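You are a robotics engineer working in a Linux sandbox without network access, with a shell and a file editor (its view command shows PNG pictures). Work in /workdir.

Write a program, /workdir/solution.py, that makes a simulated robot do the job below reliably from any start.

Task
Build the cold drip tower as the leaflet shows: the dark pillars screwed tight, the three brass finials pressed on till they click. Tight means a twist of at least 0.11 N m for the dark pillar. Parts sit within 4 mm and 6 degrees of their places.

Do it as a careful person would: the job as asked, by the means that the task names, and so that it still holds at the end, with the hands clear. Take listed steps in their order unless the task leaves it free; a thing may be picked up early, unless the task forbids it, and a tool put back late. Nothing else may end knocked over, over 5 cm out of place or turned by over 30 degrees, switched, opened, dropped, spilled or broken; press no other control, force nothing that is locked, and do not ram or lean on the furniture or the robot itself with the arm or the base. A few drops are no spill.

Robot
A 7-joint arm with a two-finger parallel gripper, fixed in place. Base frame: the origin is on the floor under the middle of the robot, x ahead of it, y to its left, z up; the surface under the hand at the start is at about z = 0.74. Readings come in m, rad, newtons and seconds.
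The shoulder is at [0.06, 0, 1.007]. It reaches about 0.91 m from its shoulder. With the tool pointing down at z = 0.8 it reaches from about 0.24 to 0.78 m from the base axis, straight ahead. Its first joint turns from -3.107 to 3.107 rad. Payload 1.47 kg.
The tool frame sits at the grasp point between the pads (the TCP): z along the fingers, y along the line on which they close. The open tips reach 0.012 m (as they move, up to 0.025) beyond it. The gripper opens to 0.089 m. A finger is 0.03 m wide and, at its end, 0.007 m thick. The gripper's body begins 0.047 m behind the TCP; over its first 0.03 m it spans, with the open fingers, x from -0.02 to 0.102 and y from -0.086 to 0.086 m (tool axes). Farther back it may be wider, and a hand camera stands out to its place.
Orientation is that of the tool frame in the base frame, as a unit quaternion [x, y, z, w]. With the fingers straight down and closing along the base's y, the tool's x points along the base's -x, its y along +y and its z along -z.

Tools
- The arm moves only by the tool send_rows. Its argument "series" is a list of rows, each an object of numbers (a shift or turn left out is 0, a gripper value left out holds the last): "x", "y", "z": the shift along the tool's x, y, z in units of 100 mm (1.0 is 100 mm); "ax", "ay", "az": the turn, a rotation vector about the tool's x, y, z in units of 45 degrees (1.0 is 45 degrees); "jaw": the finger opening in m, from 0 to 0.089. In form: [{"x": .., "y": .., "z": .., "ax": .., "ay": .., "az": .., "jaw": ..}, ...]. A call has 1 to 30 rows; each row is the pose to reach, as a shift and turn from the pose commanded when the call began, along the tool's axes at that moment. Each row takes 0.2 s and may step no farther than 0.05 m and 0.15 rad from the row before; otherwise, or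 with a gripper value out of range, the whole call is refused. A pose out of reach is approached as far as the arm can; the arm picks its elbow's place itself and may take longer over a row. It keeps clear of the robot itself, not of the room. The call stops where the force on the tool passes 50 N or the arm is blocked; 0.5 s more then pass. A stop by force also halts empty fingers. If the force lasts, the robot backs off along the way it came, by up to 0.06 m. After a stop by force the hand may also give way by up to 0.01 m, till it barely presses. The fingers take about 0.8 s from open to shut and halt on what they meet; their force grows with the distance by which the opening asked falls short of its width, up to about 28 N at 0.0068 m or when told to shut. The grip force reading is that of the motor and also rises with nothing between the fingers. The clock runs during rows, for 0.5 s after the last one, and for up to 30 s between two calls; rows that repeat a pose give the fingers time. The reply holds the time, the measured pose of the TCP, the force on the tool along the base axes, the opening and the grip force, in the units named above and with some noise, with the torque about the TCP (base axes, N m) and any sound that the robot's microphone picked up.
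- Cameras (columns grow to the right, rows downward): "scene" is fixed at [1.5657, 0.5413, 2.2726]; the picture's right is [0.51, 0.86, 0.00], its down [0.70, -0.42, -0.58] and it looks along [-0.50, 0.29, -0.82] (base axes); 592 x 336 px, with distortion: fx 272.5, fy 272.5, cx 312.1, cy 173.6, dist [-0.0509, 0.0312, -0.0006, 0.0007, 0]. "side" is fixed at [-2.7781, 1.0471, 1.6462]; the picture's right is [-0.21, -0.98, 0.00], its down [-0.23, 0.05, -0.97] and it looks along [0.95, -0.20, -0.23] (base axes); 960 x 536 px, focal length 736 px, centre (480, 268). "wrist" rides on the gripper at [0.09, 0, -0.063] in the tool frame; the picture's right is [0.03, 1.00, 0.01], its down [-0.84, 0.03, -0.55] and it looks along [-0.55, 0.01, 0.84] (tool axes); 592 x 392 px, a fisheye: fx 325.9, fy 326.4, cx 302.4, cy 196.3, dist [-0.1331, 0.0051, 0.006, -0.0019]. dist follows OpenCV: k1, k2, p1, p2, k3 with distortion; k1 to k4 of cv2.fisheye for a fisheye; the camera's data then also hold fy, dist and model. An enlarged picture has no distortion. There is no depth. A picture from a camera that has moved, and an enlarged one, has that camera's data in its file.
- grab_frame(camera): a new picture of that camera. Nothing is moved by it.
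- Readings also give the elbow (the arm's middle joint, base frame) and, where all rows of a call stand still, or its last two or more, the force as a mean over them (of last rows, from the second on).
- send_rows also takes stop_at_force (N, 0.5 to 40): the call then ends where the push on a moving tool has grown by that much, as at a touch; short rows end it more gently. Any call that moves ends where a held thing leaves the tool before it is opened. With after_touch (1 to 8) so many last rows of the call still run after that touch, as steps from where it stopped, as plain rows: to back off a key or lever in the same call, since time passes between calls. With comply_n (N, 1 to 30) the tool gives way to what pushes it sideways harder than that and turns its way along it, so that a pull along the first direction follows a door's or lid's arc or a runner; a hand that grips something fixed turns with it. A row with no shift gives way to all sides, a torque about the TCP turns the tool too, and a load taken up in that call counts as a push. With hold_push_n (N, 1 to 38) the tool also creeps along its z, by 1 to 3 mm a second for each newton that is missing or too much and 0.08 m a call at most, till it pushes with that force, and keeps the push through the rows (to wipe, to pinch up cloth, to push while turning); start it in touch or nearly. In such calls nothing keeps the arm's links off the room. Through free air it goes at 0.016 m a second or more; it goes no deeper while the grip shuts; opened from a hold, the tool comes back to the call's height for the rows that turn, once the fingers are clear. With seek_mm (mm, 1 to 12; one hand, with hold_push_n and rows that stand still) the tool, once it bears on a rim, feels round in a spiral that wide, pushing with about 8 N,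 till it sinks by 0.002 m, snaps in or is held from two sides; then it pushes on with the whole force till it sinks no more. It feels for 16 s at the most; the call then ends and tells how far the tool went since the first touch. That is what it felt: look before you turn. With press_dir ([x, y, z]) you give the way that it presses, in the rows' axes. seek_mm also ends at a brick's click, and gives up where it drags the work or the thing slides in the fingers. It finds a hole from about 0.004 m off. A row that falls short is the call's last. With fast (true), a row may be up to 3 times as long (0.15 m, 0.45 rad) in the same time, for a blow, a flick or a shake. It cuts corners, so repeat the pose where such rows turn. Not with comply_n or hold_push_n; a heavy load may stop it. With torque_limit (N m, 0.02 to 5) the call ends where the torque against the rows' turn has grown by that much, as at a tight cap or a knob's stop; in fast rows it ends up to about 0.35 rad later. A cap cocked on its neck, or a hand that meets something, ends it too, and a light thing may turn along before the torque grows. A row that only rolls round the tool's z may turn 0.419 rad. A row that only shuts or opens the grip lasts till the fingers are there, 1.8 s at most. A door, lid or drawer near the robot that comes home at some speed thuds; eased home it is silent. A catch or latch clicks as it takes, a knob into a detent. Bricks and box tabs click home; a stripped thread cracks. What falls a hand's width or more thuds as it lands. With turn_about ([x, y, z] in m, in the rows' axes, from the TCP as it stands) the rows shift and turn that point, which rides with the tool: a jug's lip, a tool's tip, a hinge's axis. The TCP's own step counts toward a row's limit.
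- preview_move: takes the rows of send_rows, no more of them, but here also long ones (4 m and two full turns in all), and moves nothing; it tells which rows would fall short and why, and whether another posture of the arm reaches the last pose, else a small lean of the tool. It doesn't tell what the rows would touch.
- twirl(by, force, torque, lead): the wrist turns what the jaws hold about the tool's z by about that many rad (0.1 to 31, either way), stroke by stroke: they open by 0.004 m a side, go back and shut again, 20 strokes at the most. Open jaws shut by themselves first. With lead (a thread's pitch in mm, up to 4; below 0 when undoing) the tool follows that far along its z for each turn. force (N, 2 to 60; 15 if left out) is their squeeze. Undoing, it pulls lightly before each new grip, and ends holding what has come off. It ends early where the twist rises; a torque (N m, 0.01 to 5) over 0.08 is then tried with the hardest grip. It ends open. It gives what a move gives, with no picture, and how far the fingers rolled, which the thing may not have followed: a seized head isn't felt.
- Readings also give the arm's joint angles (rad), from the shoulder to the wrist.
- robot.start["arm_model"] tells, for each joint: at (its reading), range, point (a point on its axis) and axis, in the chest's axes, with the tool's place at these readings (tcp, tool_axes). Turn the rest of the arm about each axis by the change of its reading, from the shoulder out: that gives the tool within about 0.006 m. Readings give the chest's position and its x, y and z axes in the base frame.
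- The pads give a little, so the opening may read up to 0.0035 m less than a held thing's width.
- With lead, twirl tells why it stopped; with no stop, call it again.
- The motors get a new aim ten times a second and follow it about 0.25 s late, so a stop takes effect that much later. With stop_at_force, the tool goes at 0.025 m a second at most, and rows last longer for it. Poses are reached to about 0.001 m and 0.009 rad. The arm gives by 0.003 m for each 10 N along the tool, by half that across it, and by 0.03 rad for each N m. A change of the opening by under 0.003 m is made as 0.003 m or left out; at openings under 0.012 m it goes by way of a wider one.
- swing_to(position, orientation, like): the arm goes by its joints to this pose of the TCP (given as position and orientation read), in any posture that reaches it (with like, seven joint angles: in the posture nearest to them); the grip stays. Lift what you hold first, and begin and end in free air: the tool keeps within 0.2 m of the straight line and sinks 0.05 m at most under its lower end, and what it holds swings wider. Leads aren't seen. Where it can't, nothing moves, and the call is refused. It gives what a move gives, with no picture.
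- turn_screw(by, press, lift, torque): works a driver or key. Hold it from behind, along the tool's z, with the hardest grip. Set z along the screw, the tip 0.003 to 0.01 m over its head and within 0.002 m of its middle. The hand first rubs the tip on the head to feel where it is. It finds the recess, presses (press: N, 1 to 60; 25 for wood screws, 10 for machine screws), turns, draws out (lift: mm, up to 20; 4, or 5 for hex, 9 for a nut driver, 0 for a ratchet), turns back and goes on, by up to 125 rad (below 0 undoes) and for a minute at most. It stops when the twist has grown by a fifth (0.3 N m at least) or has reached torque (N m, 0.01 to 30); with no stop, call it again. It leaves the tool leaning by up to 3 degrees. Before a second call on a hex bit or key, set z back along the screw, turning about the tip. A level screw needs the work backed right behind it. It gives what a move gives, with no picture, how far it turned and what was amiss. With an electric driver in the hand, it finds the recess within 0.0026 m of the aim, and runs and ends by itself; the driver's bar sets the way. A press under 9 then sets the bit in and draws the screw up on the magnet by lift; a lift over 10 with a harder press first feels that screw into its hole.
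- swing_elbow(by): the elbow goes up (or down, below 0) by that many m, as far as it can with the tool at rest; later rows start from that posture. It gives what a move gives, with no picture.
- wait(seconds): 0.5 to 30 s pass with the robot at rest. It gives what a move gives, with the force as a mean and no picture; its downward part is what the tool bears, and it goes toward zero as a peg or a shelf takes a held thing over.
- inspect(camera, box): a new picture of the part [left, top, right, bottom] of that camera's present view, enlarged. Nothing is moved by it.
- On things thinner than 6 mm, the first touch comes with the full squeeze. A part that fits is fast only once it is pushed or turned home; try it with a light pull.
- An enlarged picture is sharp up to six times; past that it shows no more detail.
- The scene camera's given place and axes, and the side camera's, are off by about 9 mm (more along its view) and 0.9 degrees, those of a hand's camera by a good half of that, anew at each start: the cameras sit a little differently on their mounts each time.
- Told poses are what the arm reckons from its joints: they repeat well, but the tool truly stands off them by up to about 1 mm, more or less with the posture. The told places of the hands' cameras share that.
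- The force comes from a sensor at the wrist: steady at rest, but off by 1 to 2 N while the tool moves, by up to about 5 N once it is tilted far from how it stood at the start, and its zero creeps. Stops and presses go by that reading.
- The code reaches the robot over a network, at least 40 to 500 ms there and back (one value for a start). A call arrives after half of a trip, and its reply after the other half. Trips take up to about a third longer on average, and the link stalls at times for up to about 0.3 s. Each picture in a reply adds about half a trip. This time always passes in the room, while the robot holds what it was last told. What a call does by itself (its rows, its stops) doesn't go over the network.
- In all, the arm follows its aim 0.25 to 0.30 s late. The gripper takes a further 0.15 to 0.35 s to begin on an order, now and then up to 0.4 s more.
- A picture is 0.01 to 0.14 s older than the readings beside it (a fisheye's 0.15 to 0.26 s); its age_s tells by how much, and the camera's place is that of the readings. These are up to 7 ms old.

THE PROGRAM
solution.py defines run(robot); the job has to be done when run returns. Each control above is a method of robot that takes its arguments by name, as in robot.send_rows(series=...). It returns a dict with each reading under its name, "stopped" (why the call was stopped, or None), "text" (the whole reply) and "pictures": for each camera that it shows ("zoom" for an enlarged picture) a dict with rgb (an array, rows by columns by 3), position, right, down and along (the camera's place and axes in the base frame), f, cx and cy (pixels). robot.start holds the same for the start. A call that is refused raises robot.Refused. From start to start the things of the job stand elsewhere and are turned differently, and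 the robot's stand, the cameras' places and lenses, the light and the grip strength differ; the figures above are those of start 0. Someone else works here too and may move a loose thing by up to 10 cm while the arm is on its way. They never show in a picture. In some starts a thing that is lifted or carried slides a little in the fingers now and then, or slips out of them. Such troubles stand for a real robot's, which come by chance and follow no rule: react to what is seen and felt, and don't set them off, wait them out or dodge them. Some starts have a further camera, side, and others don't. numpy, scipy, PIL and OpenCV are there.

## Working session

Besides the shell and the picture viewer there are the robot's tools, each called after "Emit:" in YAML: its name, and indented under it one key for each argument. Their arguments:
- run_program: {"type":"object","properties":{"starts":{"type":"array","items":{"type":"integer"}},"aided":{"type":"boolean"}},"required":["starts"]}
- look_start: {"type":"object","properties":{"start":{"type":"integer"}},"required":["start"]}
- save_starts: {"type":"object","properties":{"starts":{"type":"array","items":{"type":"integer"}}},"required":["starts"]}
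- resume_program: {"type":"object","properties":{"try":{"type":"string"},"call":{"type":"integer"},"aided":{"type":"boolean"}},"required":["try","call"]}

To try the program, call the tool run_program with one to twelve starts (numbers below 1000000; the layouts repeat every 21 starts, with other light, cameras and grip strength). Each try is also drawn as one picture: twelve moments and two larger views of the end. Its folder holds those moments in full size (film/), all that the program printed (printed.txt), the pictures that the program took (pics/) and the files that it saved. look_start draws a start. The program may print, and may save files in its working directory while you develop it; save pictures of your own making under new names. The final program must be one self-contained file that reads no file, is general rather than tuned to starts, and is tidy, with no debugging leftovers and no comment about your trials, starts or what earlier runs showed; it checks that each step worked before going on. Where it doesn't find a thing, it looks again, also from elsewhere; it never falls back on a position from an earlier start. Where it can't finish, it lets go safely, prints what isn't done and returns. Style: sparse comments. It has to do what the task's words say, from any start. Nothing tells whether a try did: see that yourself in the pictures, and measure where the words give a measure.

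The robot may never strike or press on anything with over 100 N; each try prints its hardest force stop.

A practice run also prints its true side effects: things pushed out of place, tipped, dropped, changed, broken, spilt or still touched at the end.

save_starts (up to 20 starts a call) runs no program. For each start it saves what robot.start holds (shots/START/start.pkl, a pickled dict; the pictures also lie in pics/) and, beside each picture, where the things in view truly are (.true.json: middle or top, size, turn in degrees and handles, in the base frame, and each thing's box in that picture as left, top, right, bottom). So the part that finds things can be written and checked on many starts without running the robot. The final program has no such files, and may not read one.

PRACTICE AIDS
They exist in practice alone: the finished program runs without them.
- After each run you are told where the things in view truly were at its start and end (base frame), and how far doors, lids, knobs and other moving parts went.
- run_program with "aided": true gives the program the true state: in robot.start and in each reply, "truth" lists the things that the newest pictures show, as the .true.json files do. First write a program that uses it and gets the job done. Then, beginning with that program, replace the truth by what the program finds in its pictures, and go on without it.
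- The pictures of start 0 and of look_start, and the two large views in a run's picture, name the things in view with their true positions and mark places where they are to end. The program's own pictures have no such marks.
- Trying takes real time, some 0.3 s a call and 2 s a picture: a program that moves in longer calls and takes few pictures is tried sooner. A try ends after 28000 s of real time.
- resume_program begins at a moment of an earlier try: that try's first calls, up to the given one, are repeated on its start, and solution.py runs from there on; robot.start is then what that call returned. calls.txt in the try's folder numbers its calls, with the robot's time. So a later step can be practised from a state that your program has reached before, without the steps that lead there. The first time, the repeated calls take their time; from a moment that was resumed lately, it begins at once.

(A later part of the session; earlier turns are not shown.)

```bash
cd /workdir && ls && wc -l src/*.py && cat src/10_geometry.py src/15_parts.py
```

```text
all_truth.txt
dev
pics
runs
shots
solution.py
src
start0
  109 src/10_geometry.py
  141 src/15_parts.py
  272 src/20_view.py
   91 src/30_arm.py
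  168 src/40_hand.py
  248 src/50_eye.py
  222 src/60_build.py
 1251 total
"""Builds the cold drip tower, guided by the wrist camera and the force sensor."""
import copy
import functools
import heapq
import itertools
from dataclasses import dataclass, field

import cv2
import numpy as np
from scipy import ndimage
from scipy.optimize import least_squares
from scipy.spatial.transform import Rotation

MM = 0.001
EX, EY, UP = np.eye(3)


class Trouble(Exception):
    """A step did not work out."""


class Lost(Trouble):
    """A part has left the fingers."""


# ---------------------------------------------------------------- geometry

def norm(v):
    return np.linalg.norm(v, axis=-1)


def unit(v):
    return v / norm(v)[..., None]


def wrap(angle, period=2 * np.pi):
    return (angle + period / 2) % period - period / 2


def heading(angle):
    return np.stack([np.cos(angle), np.sin(angle), np.zeros_like(angle)], -1)


def bearing(v):
    return np.arctan2(v[..., 1], v[..., 0])


def at_height(p, z):
    return np.array([p[0], p[1], z])


def turn(vector):
    return Rotation.from_rotvec(vector).as_matrix()


def turn_of(matrix):
    return Rotation.from_matrix(matrix).as_rotvec()


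def angle_between(a, b):
    return np.arctan2(norm(np.cross(a, b)), np.dot(a, b))


def turn_onto(a, b):
    axis = np.cross(a, b)
    return turn(axis / (norm(axis) + 1e-12) * angle_between(a, b))


def tool_axes(azimuth, lean=0.0):
    """Fingers down and leaning towards azimuth, the side on which the camera sits."""
    out = heading(azimuth)
    z = np.sin(lean) * out - np.cos(lean) * UP
    x = np.cos(lean) * out + np.sin(lean) * UP
    return np.stack([x, np.cross(z, x), z], 1)


def spokes(count, normal=UP):
    return heading(np.arange(count) * 2 * np.pi / count) @ turn_onto(UP, normal).T


def shifted(pose, shift):
    return pose[0] + shift, pose[1]


def carried(balls, pose):
    return np.c_[pose[0] + balls[:, :3] @ pose[1].T, balls[:, 3]]


def post(foot, height, radius):
    """An upright cylinder in the form (foot, axis, length, radius)."""
    return np.r_[foot, UP, height, radius]


def clearance(balls, cylinders):
    """The least gap between balls (x, y, z, radius) and cylinders."""
    offset = balls[:, None, :3] - cylinders[:, :3]
    along = (offset * cylinders[:, 3:6]).sum(2)
    beside = np.sqrt(np.maximum((offset ** 2).sum(2) - along ** 2, 0)) - cylinders[:, 7]
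    beyond = np.maximum(-along, along - cylinders[:, 6])
    gaps = np.hypot(np.maximum(beside, 0), np.maximum(beyond, 0)) + np.minimum(np.maximum(beside, beyond), 0)
    return (gaps - balls[:, 3:]).min()


def disc(radius, step):
    ticks = np.arange(-int(radius / step), int(radius / step) + 1) * step
    points = np.stack(np.meshgrid(ticks, ticks, [0.0]), -1).reshape(-1, 3)
    return points[norm(points) <= radius]


# ---------------------------------------------------------------- the kit
# Measures are millimetres of a kit with its pillars 66 mm from the middle; the scale is measured.

PITCH_RADIUS = 66
THIRDS = np.arange(3) * 2 * np.pi / 3


@dataclass(eq=False)
class Kind:
    """A part that is round about its axis; heights count from its lowest point."""
    name: str
    stack: list                                  # cylinders (radius, top), from the bottom up
    rings: list                                  # edges (radius, height, degrees seen to each side)
    flanks: list = field(default_factory=list)   # outlines of cylinders (radius, bottom, top)
    domes: list = field(default_factory=list)    # outlines of balls (radius, height, from and to degrees)
    holes: list = field(default_factory=list)    # edges (radius, height) of the three pillar holes
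    tints: list = field(default_factory=list)    # (radius, height, whether the colour there is warm)
    count: int = 1
    rest: float = 0                              # its height over the table in the kit
    grip: tuple = (0, 0, 0)                      # width, height, and the lowest height for the fingertips
    entry: float = 0                             # how far it slides into its seat

    @property
    def height(self):
        return self.stack[-1][1]

    @property
    def radius(self):
        return max(radius for radius, _ in self.stack)


BASE = Kind("tower base", [(89, 28), (42, 35)], [(87.4, 28, 180), (41.7, 35, 180), (37.1, 35, 180)],
            holes=[(4.2, 28), (7.15, 28)], tints=[(20, 28, True), (80, 28, True)])
INSERT = Kind("insert", [(7.15, 0)], [(4.2, 0, 180), (7.15, 0, 180)])
DARK = Kind("dark pillar", [(4, 10), (10.5, 118), (4, 141)], [(10.4, 11, 80), (10.3, 118, 150), (3.1, 141, 180)],
            [(10.4, 14, 116), (3.9, 122, 138)], tints=[(0, 60, True), (0, 85, True), (0, 110, True)],
            count=3, rest=10, grip=(21, 104, 80), entry=10)
PALE = Kind("pale pillar", [(10.5, 130), (4, 150)], [(10.5, 2, 80), (10.4, 130, 150), (3.9, 149.2, 180)],
            [(10.5, 4, 128), (3.9, 134, 148)], tints=[(0, 70, True), (0, 100, True), (0, 125, True)],
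            count=3, rest=20, grip=(21, 116, 90), entry=13)
CARAFE = Kind("glass carafe", [(36, 50), (31, 62), (25, 70), (22.4, 92)],
              [(22.4, 70, 180), (22.4, 85.8, 180), (36, 4.5, 80)], [(36.1, 5, 40)],
              tints=[(22.4, 78, True), (0, 20, False)], grip=(44.8, 84, 73), entry=7)
SHELF = Kind("round shelf", [(82, 10)], [(81.9, 9.7, 180), (21.2, 10, 180)], holes=[(4.8, 10)],
             tints=[(35, 10, True), (74, 10, True)], count=2, rest=15, grip=(67, 7, 1.5), entry=23)
TUBE = Kind("glass tube", [(19.5, 12), (28, 85)], [(28.2, 66, 180), (28.2, 76.2, 180)], [(28.1, 15, 84)],
            tints=[(28.3, 71, False), (0, 40, False), (0, 64, False)], grip=(56, 72, 50), entry=12)
BASKET = Kind("coffee basket", [(24, 60), (28, 70)], [(27.9, 69.7, 180), (23.8, 70, 180), (23.8, 0, 80)],
              [(24, 4, 45)], tints=[(8, 66, True), (36, 70, False)], grip=(56, 67, 60.5), entry=60)
CUP = Kind("brass drip cup", [(12, 24), (19.5, 34), (25, 49)], [(25.1, 49, 180), (21.4, 49, 180)], [(25.3, 36, 48)],
           tints=[(12, 45, True), (23, 49, True)], rest=24, grip=(50, 45, 36.5), entry=12)
GLOBE = Kind("glass globe", [(19.8, 12), (36, 24), (44.5, 76), (36, 85), (27.4, 103)],
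             [(27.3, 86, 180), (27.3, 99, 180)], domes=[(44.4, 50, 60, 180)],
             tints=[(27.4, 92, False), (20, 50, False)], grip=(54.4, 96, 86), entry=12)
COVER = Kind("globe cover", [(23, 7), (29, 13), (10, 33)], [(28.9, 13, 180), (9.6, 31.4, 180)], [(9.7, 23, 31)],
             tints=[(21, 13, True), (39, 13, False)], grip=(19.5, 27, 15.5), entry=7)
FINIAL = Kind("brass finial", [(8.5, 11), (9.3, 24)], [(8.2, 0, 70)], [(8.45, 1, 10)], [(9.35, 15.4, 0, 110)],
              tints=[(0, 5, True), (0, 17, True)], count=3, grip=(19, 15.4, 5), entry=10)
KIT = [SHELF, BASKET, COVER, GLOBE, CARAFE, CUP, TUBE, DARK, PALE, FINIAL]


@dataclass(eq=False)
class Part:
    kind: Kind
    size: float                # metres for each millimetre of its kind
    foot: np.ndarray
    axes: np.ndarray = field(default_factory=lambda: np.eye(3))
    score: float = 0.0

    @property
    def axis(self):
        return self.axes[:, 2]

    @property
    def middle(self):
        return self.at(self.kind.height / 2)

    @property
    def top(self):
        return self.at(self.kind.height)

    @property
    def radius(self):
        return self.kind.radius * self.size

    @property
    def width(self):
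        """The opening of the fingers that hold it; in a shelf's middle hole a finger bears with its edges."""
        if self.kind is SHELF:
            return self.radius - np.sqrt((SHELF.rings[1][0] * self.size) ** 2 - (15 * MM) ** 2)
        return self.kind.grip[0] * self.size

    @property
    def tilt(self):
        return angle_between(self.axis, UP)

    @property
    def lying(self):
        return self.tilt > 0.6

    def at(self, height):
        return self.foot + height * self.size * self.axis

    def pillar_places(self, height):
        return self.at(height) + PITCH_RADIUS * self.size * heading(THIRDS) @ self.axes.T

    def cylinders(self):
        bottoms = [0] + [top for _, top in self.kind.stack]
        return np.array([np.r_[self.at(bottom), self.axis, (top - bottom) * self.size, radius * self.size]
                         for bottom, (radius, top) in zip(bottoms, self.kind.stack)])

    def balls(self):
        balls = []
        for cylinder in self.cylinders():
            length, radius = cylinder[6:]
            thick = radius if radius < 12 * MM else min(8 * MM, length / 2)
            ring = (radius - thick) * spokes(int((radius - thick) / (3 * MM)) + 1, self.axis)
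            for height in np.linspace(thick, length - thick, int(length / (18 * MM)) + 1):
                balls += [np.r_[point, thick] for point in cylinder[:3] + height * self.axis + ring]
        return np.array(balls)

    def placed(self, foot, axes=None, score=0.0):
        return Part(self.kind, self.size, foot, self.axes if axes is None else axes, score)

    def nudged(self, change):
        """Shifted and turned about its middle."""
        spin = turn(change[3:])
        return self.placed(self.middle + change[:3] + spin @ (self.foot - self.middle), spin @ self.axes)

    def carried(self, pose):
        """From the tool frame into the base frame."""
        return self.placed(pose[0] + pose[1] @ self.foot, pose[1] @ self.axes)

    def seen_from(self, pose):
        """From the base frame into the tool frame."""
        return self.placed((self.foot - pose[0]) @ pose[1], pose[1].T @ self.axes, self.score)

    def update(self, seen):
        self.foot, self.axes, self.score = seen.foot, seen.axes, seen.score
```

```bash
cd /workdir && cat src/20_view.py src/30_arm.py
```

```text
# ---------------------------------------------------------------- pictures

class View:
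    """A wrist picture with its camera, corrected by the error (shift, turn) of its mount."""

    def __init__(self, picture, mount):
        self.picture = picture
        self.tones = np.log(np.asarray(picture["rgb"], np.float32) + 25)
        self.warmth = self.tones[..., 0] - self.tones[..., 2]
        self.focal = np.array([picture["f"], picture.get("fy", picture["f"])])
        self.middle = np.array([picture["cx"], picture["cy"]]) - 0.5
        self.fisheye = list(picture["dist"]) if picture.get("model") == "fisheye" else None
        self.clear = np.ones(self.tones.shape[:2], np.float32)
        self.remount(mount)

    def remount(self, mount):
        told = np.stack([self.picture[name] for name in ("right", "down", "along")], 1)
        self.origin = self.picture["position"] + told @ mount[:3]
        self.axes = told @ turn(mount[3:])

    def project(self, points):
        local = (points - self.origin) @ self.axes
        if self.fisheye is None:
            flat = local[..., :2] / np.maximum(local[..., 2:], 1e-4)
        else:
            off = np.hypot(local[..., 0], local[..., 1]) + 1e-12
            angle = np.arctan2(off, local[..., 2])
            bent = angle * np.polyval(np.r_[self.fisheye[::-1], 1], angle ** 2)
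            flat = local[..., :2] * (np.where(angle < 0.93, bent, 9) / off)[..., None]
        return flat * self.focal + self.middle

    def rays(self, pixels):
        flat = cv2.fisheye.undistortPoints(((pixels - self.middle) / self.focal)[None], np.eye(3), np.array(self.fisheye))
        return unit(np.c_[flat[0], np.ones(len(pixels))] @ self.axes.T)

    def facing(self, points, least=0.7):
        return np.flatnonzero(unit(points - self.origin) @ self.axes[:, 2] > least)

    def pixel_size(self, point):
        return norm(point - self.origin) / self.focal[0]

    def hide(self, points):
        """Marks what lies behind the hull of these points as not to be seen."""
        pixels = self.project(points[self.facing(points, 0.6 if self.fisheye else 0.3)])
        if len(pixels) > 2:
            cv2.fillConvexPoly(self.clear, cv2.convexHull(np.round(pixels).astype(np.int32)), 0)

    def without(self, parts):
        """The same view with these parts blotted out."""
        view = copy.copy(self)
        view.clear = self.clear.copy()
        for cylinder in (cylinder for part in parts for cylinder in part.cylinders()):
            rim = cylinder[:3] + (cylinder[7] + 1.5 * MM) * spokes(24, cylinder[3:6])
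            view.hide(np.vstack([rim, rim + cylinder[6] * cylinder[3:6]]))
        return view

    def edge_field(self, blur):
        """Direction of the edges as a doubled angle, about 1 long at any clear edge."""
        smooth = cv2.GaussianBlur(self.tones, (0, 0), blur)
        across, down = (cv2.Sobel(smooth, cv2.CV_32F, *order, scale=blur / 8) for order in ((1, 0), (0, 1)))
        xx, yy, xy = (across ** 2).sum(2), (down ** 2).sum(2), (across * down).sum(2)
        weight = self.clear / (xx + yy + 0.04 ** 2)
        return np.dstack([(xx - yy) * weight, 2 * xy * weight, self.clear])

    def silhouettes(self, point, neutral):
        """The same view with nothing in it but the shapes of brass things, free of reflections."""
        width = int(2 * MM / self.pixel_size(point)) * 2 + 1
        glare = (self.picture["rgb"][..., 0] > 248).astype(np.float32)
        glare *= cv2.blur(glare, (12 * width, 12 * width)) < 0.3
        brass = np.clip(cv2.GaussianBlur(self.warmth + 0.8 * glare, (0, 0), 0.7) - neutral, 0.25, 0.8)
        brass = cv2.morphologyEx(brass, cv2.MORPH_CLOSE, cv2.getStructuringElement(cv2.MORPH_ELLIPSE, (width, width)))
        view = copy.copy(self)
        view.tones, view.warmth = np.dstack([brass] * 3), brass + neutral - 0.25
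        return view


def lookup(image, pixels):
    return cv2.remap(image, pixels.astype(np.float32), None, cv2.INTER_LINEAR)


def arc(radius, first, last, spacing):
    count = int(np.sqrt(radius * 20) * np.radians(last - first) / spacing) + 1
    angles = np.radians(first + (last - first) * (np.arange(count) + 0.5) / count)
    return [(np.cos(angle), side * np.sin(angle)) for angle in angles for side in (-1, 1)]


@functools.cache
def edge_points(kind, spacing, holes):
    """Places and directions of the edges: to the front, sideways, along the axis, across the ray, along x and y."""
    circles = [(*ring, 0, 0) for ring in kind.rings]
    circles += [(*hole, 180, x, y) for hole in kind.holes if holes for x, y, _ in PITCH_RADIUS * heading(THIRDS)]
    rows = [[(radius * cos, radius * sin, height, 0, x, y), (-sin, cos, 0, 0, 0, 0)]
            for radius, height, seen, x, y in circles for cos, sin in arc(radius, 0, seen, spacing)]
    rows += [[(0, radius * sin, height, radius * cos, 0, 0), (0, cos, 0, -sin, 0, 0)]
             for radius, height, first, last in kind.domes for cos, sin in arc(radius, first, last, spacing)]
    rows += [[(0, side * radius, height, 0, 0, 0), (0, 0, 1, 0, 0, 0)] for radius, bottom, top in kind.flanks
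             for height in np.linspace(bottom, top, int((top - bottom) / spacing) + 2) for side in (-1, 1)]
    return np.moveaxis(np.array(rows), 1, 0)


def outline(part, view, spacing, feet=None, holes=True):
    """For each place of the part's foot: pixels along its edges, their normals, and their shares of its length."""
    places, directions = edge_points(part.kind, spacing, holes)
    feet = part.foot[None] if feet is None else feet
    ray = unit(view.origin - feet - part.middle + part.foot)
    side = unit(np.cross(part.axis, ray) + 1e-9)
    front = np.cross(side, part.axis) * np.sign(ray @ part.axis)[:, None]
    frames = np.stack(np.broadcast_arrays(front, side, part.axis, np.cross(ray, side), *part.axes.T[:2]), 1)
    points, directions = feet[:, None] + part.size * places @ frames, directions @ frames
    pixels = view.project(points)
    along = unit(view.project(points + 1e-4 * directions) - pixels + 1e-12)
    lengths = np.sqrt(1.001 - (directions * unit(points - view.origin)).sum(2) ** 2)
    return pixels, along[..., ::-1] * [1, -1], lengths / lengths.sum(1, keepdims=True)


def edge_scores(part, views, feet, step):
    """How well the part's outline lies on edges, from 0 to 1, for each place of its foot."""
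    total, seen = np.zeros((2, len(feet)))
    for view in views:
        near = view.facing(feet + part.middle - part.foot)
        if not len(near):
            continue
        edges = view.edge_field(max(0.8, 0.4 * step / np.median(view.pixel_size(feet[near]))))
        for batch in np.array_split(near, len(near) // 4000 + 1):
            pixels, normals, shares = outline(part, view, 4 if part.kind is FINIAL else 9, feet[batch], False)
            found, (nx, ny) = lookup(edges, pixels), np.moveaxis(normals, 2, 0)
            total[batch] += (shares * (found[..., 0] * (nx * nx - ny * ny) + found[..., 1] * 2 * nx * ny)).sum(1)
            seen[batch] += (shares * found[..., 2]).sum(1)
    return total / np.maximum(seen, min(1.5, 0.8 * seen.max(initial=0.3)))


def tint_scores(part, views, feet, neutral):
    """How well the part's colours are met, from 0 to 1, for each place of its foot."""
    total, seen = np.zeros((2, len(part.kind.tints), len(feet)))
    for view in views:
        warmth = np.dstack([view.warmth, view.clear])
        near = view.facing(feet + part.middle - part.foot)
        for batch in np.array_split(near, len(near) // 20000 + 1) if len(near) else []:
            for index, (radius, height, tint) in enumerate(part.kind.tints):
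                ring = part.size * (height * part.axis + radius * spokes(8 if radius else 1, part.axis))
                found = lookup(warmth, view.project(feet[batch, None] + ring))
                excess = found[..., 0] - neutral
                met = excess / 0.15 - 0.6 if tint else 2 - excess / 0.17
                total[index, batch] += (np.clip(met, 0, 1) * found[..., 1]).mean(1)
                seen[index, batch] += found[..., 1].mean(1)
    return ((total + 0.02) / (seen + 0.05)).min(0)


def edge_offsets(view, pixels, normals, reach):
    """Distance in pixels along each normal to the likeliest edge, and that edge's weight."""
    reach = max(reach, 1.5)
    step = max(0.5, reach / 12)
    offsets = np.arange(-np.ceil(reach / step) - 3, np.ceil(reach / step) + 4) * step
    line = pixels[:, None] + offsets[:, None] * normals[:, None]
    along = normals[:, None, ::-1] * [1, -1]
    tones = sum(np.exp(0.5 * lookup(view.tones, line + k * along)) for k in (-2, -1, 0, 1, 2))
    slope = norm(ndimage.gaussian_filter1d(tones, max(1, 1 / step), 1, order=1)) / step
    slope /= tones.mean((1, 2))[:, None]
    before, here, after = slope[:, 2:-4], slope[:, 3:-3], slope[:, 4:-2]
    strength = here / (here + 0.02)
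    merit = strength * (here >= before) * (here > after) * np.exp(-(offsets[3:-3] / reach) ** 2)
    best = np.arange(len(pixels)), merit.argmax(1)
    fine = 0.5 * (after - before)[best] / np.maximum((2 * here - before - after)[best], 1e-9)
    clear = lookup(view.clear, line[:, 3:-3]).min(1) > 0.9
    weight = np.clip(here[best] / 0.012 - 0.4, 0, 1) * (merit[best] > 0) * clear
    return offsets[3:-3][best[1]] + np.clip(fine, -1, 1) * step, weight, clear


def refine(part, views, slack, reach=2 * MM, frame=np.eye(3)):
    """Fits the outline to the edges; slack is the doubt about its shift and turn along frame's axes."""
    basis = np.kron(np.eye(2), frame) * slack
    state, fitted = np.zeros(6), part
    for width in np.geomspace(reach, 0.6 * MM, 6):
        slopes, misses, weights, met, seen = [], [], [], 0, 0
        for view in views:
            (pixels,), (normals,), (shares,) = outline(fitted, view, 2)
            pixel = view.pixel_size(fitted.middle)
            miss, weight, clear = edge_offsets(view, pixels, normals, width / pixel)
            moved = [outline(part.nudged(basis @ (state + step)), view, 2)[0][0] for step in 1e-3 * np.eye(6)]
            slopes.append(((np.array(moved) - pixels) * normals).sum(2).T * 1e3 * pixel)
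            misses.append(miss * pixel)
            weights.append(weight * shares / shares.max() / (0.5 * MM + pixel) ** 2)
            met += shares @ (weight * (np.abs(miss) * pixel < 0.4 * MM + 0.5 * pixel))
            seen += shares @ clear
        slope, miss, weight = np.vstack(slopes), np.concatenate(misses), np.concatenate(weights)
        change = np.zeros(6)
        for spread in (1, 0.5, 0.3, 0.3):
            trust = weight / (1 + ((miss - slope @ change) / (spread * width)) ** 2)
            change = np.linalg.solve((slope.T * trust) @ slope + np.eye(6), (slope.T * trust) @ miss - state)
        state += change
        fitted = part.nudged(basis @ state)
        fitted.score = met / max(seen, 0.3)
    return fitted


def search(guesses, views, shifts, step, neutral=None, count=1):
    """The best distinct places of a part among the guesses, each tried at all the shifts."""
    found = []
    for guess in guesses:
        feet = guess.foot + shifts
        tint = np.ones(len(feet)) if neutral is None else tint_scores(guess, views, feet, neutral)
        feet, tint = feet[tint > 0.41], tint[tint > 0.41]
        scores = edge_scores(guess, views, feet, step) * np.minimum(1, tint / 0.7)
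        for _ in range(count if len(feet) else 0):
            best = scores.argmax()
            found.append(guess.placed(feet[best], score=scores[best]))
            scores[norm(feet - feet[best]) < 1.6 * guess.kind.radius * guess.size] = -1
    distinct = []
    for part in sorted(found, key=lambda part: -part.score):
        if all(norm(part.middle - other.middle) > 1.6 * part.kind.radius * part.size for other in distinct):
            distinct.append(part)
    return distinct[:count]


def spin_to_holes(part, views):
    """The base or a shelf, turned about its axis so that its holes lie on the dark spots."""
    angles = np.radians(np.arange(360))
    rings = np.array([PITCH_RADIUS + off for off in (-1.5, 1.5, -8, 8)])[:, None, None] * heading(angles)
    points = part.at(part.kind.holes[0][1]) + part.size * rings @ part.axes.T
    darkness = np.zeros(360)
    for view in views:
        pixels = view.project(points)
        red = lookup(view.tones, pixels)[..., 0]
        darkness += (red[2:].min(0) - red[:2].mean(0)) * (lookup(view.clear, pixels).min(0) > 0.9)
    darkness = ndimage.gaussian_filter1d(darkness.reshape(3, 120).sum(0), 2, mode="wrap")
    return part.placed(part.foot, part.axes @ turn(angles[darkness.argmax()] * UP))


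def shade(pillar, views):
    """How much lighter a standing pillar is than the board round its foot."""
    points = np.stack([np.linspace(pillar.at(60), pillar.at(110), 12), pillar.at(5) + 19 * MM * spokes(12)])
    reds = [lookup(view.tones, view.project(points))[..., 0] for view in views]
    return np.median([np.median(body) - np.percentile(board, 70) for body, board in reds])


def stereo_points(views):
    """Points of the room that two successive views have in common."""
    sift, features, points = cv2.SIFT_create(contrastThreshold=0.015), [], []
    for view in views:
        spots, looks = sift.detectAndCompute(view.picture["rgb"], view.clear.astype(np.uint8))
        if len(spots) > 2:
            features.append((view.origin, view.rays(np.array([spot.pt for spot in spots]) - 0.25), looks))
    for (here, rays, looks), (there, next_rays, next_looks) in zip(features, features[1:]):
        meeting = np.abs(unit(np.cross(rays, there - here)) @ next_rays.T) < 0.007
        for pair in cv2.BFMatcher().knnMatch(looks, next_looks, 2, mask=meeting.astype(np.uint8)):
            if len(pair) == 2 and pair[0].distance < min(0.6 * pair[1].distance, 250):
                ray, other = rays[pair[0].queryIdx], next_rays[pair[0].trainIdx]
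                points.append(here + np.linalg.lstsq(np.c_[ray, -other], there - here, rcond=None)[0][0] * ray)
    return np.reshape(points, (-1, 3))


def leaflet_cylinders(points, table):
    """The leaflet, which is the largest sloping plane among the points, as a pile of level cylinders."""
    points = points[(points[:, 2] > table + 0.02) & (points[:, 2] < table + 0.35) & (norm(points[:, :2]) < 1.2)]
    sheet, chance = [], np.random.default_rng(0)
    for _ in range(2000 if len(points) > 40 else 0):
        a, b, c = chance.choice(points, 3, replace=False)
        normal = unit(np.cross(b - a, c - a) + 1e-12)
        near = points[(np.abs((points - a) @ normal) < 5 * MM) & (norm(points - (a + b + c) / 3) < 0.3)]
        if len(near) > len(sheet) and 0.2 < abs(normal[2]) < 0.85:
            sheet = near
    if len(sheet) < 40:
        return []
    middle = sheet.mean(0)
    normal = np.linalg.svd(sheet - middle, full_matrices=False)[2][2]
    across = unit(np.cross(UP, normal))
    slope = np.cross(normal, across)
    left, right = np.percentile((sheet - middle) @ across, [1, 99]) + [-0.05, 0.05]
    return [np.r_[middle + left * across + (z - middle[2]) * slope / slope[2], across, right - left, 8 * MM]
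            for z in table + np.arange(0, 0.29, 0.012)]


# ---------------------------------------------------------------- the arm

class Arm:
    """Kinematics of the arm, used to try motions before they are made."""

    def __init__(self, start):
        model, chest = start["arm_model"], np.array(start["chest position"])
        self.at = np.array(model["at"])
        self.low, self.high = np.array(model["range"]).T
        self.points = np.array(model["point"] + [model["tcp"]]) + chest
        self.axes = unit(np.array(model["axis"]))
        self.tool = Rotation.from_matrix(np.array(model["tool_axes"]).T).as_matrix()
        self.skew = np.array([np.cross(np.eye(3), axis) for axis in self.axes])
        self.shoulder = self.points[0]

    def forward(self, joints):
        """Joint points with the TCP last, joint axes, and the tool's axes."""
        change = (joints - self.at)[:, None, None]
        turns = np.eye(3) + np.sin(change) * self.skew + (1 - np.cos(change)) * self.skew @ self.skew
        frames = np.array(list(itertools.accumulate(turns, np.matmul)))
        links = np.einsum("nij,nj->ni", frames, np.diff(self.points, axis=0))
        points = np.cumsum(np.vstack([self.shoulder, links]), 0)
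        return points, np.einsum("nij,nj->ni", frames, self.axes), frames[-1] @ self.tool

    def solve(self, pose, seed=None):
        """An elbow-up posture for the pose with room to spare in every joint, or None."""
        position, axes = pose
        azimuth, _, _, roll, outward, sideways = self.to_polar(pose)
        joints = np.array([azimuth, 0.2, 0, 1.7, sideways, 1.3 - 0.5 * outward, -roll] if seed is None else seed)
        free = np.arange(7) != 2
        for _ in range(25):
            points, pivots, tool = self.forward(joints)
            error = np.r_[position - points[-1], 0.3 * turn_of(axes @ tool.T)]
            if norm(error) < 0.3 * MM:
                inside = np.all((joints > self.low + 0.12) & (joints < self.high - 0.12))
                return joints if inside and joints[3] > 0.65 and joints[5] > 0.15 else None
            jacobian = np.c_[np.cross(pivots, points[-1] - points[:7]), 0.3 * pivots][free]
            step = np.linalg.solve(jacobian @ jacobian.T + 1e-4 * np.eye(6), jacobian @ error)
            joints[free] += step / max(1, 2 * np.abs(step).max())
        return None

    def azimuth(self, point):
        return bearing(point - self.shoulder)

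    def to_polar(self, pose):
        """Azimuth, radius, height, and the tool's roll and two leans against the radial."""
        position, axes = pose
        azimuth = self.azimuth(position)
        axes = turn(-azimuth * UP) @ axes
        lean = turn_onto(-UP, axes[:, 2])
        sideways, inward, _ = turn_of(lean)
        return np.array([azimuth, norm((position - self.shoulder)[:2]), position[2],
                         bearing(lean.T @ axes[:, 0]), -inward, sideways])

    def from_polar(self, polar):
        azimuth, radius, height, roll, outward, sideways = polar
        axes = turn(azimuth * UP) @ turn([sideways, -outward, 0]) @ tool_axes(roll)
        return at_height(self.shoulder + radius * heading(azimuth), height), axes

    def balls(self, joints):
        points = self.forward(joints)[0]
        centres = np.vstack([np.linspace(points[3], points[4], 7), np.linspace(points[5], points[6], 3)])
        return np.c_[centres, np.full(len(centres), 0.06)]


def fingertip(opening):
    """How far the tips reach beyond the TCP at this opening."""
    return np.sqrt(0.055 ** 2 - (opening / 2 - 0.009) ** 2) - 0.030


def finger_corners(opening):
    sections = [(x, y, -back) for back, thick in ((0, 8), (42, 17)) for x in (-15.5, 15.5) for y in (0, thick)]
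    return np.array(sections) * MM + [0, opening / 2, fingertip(opening)]


def finger_balls(opening):
    half, tip = opening / 2 / MM, fingertip(opening) / MM
    finger = [(x, half + 3.5, tip - back, 4) for x in (-12, 0, 12) for back in (4, 12)]
    finger += [(x, half + size, tip - back, size) for x in (-9, 9) for back, size in ((22, 6), (33, 8))]
    finger += [(0, half + 14, tip - 47, 15), (0, half + 25, tip - 62, 16), (0, half / 2 + 35, tip / 2 - 76, 18)]
    return np.array(finger) * MM


def hand_balls(opening):
    """The gripper with its camera as balls (x, y, z, radius) in the tool frame."""
    body = np.array([(0, 0, -67, 20), (0, 22, -105, 40), (0, -22, -105, 40), (0, 0, -145, 44), (0, 0, -195, 46),
                     (0, 0, -247, 50), (95, 0, -75, 30), (68, 0, -110, 14), (45, 0, -135, 14)]) * MM
    finger = finger_balls(opening)
    return np.vstack([finger, finger * [1, -1, 1, 1], body])
```

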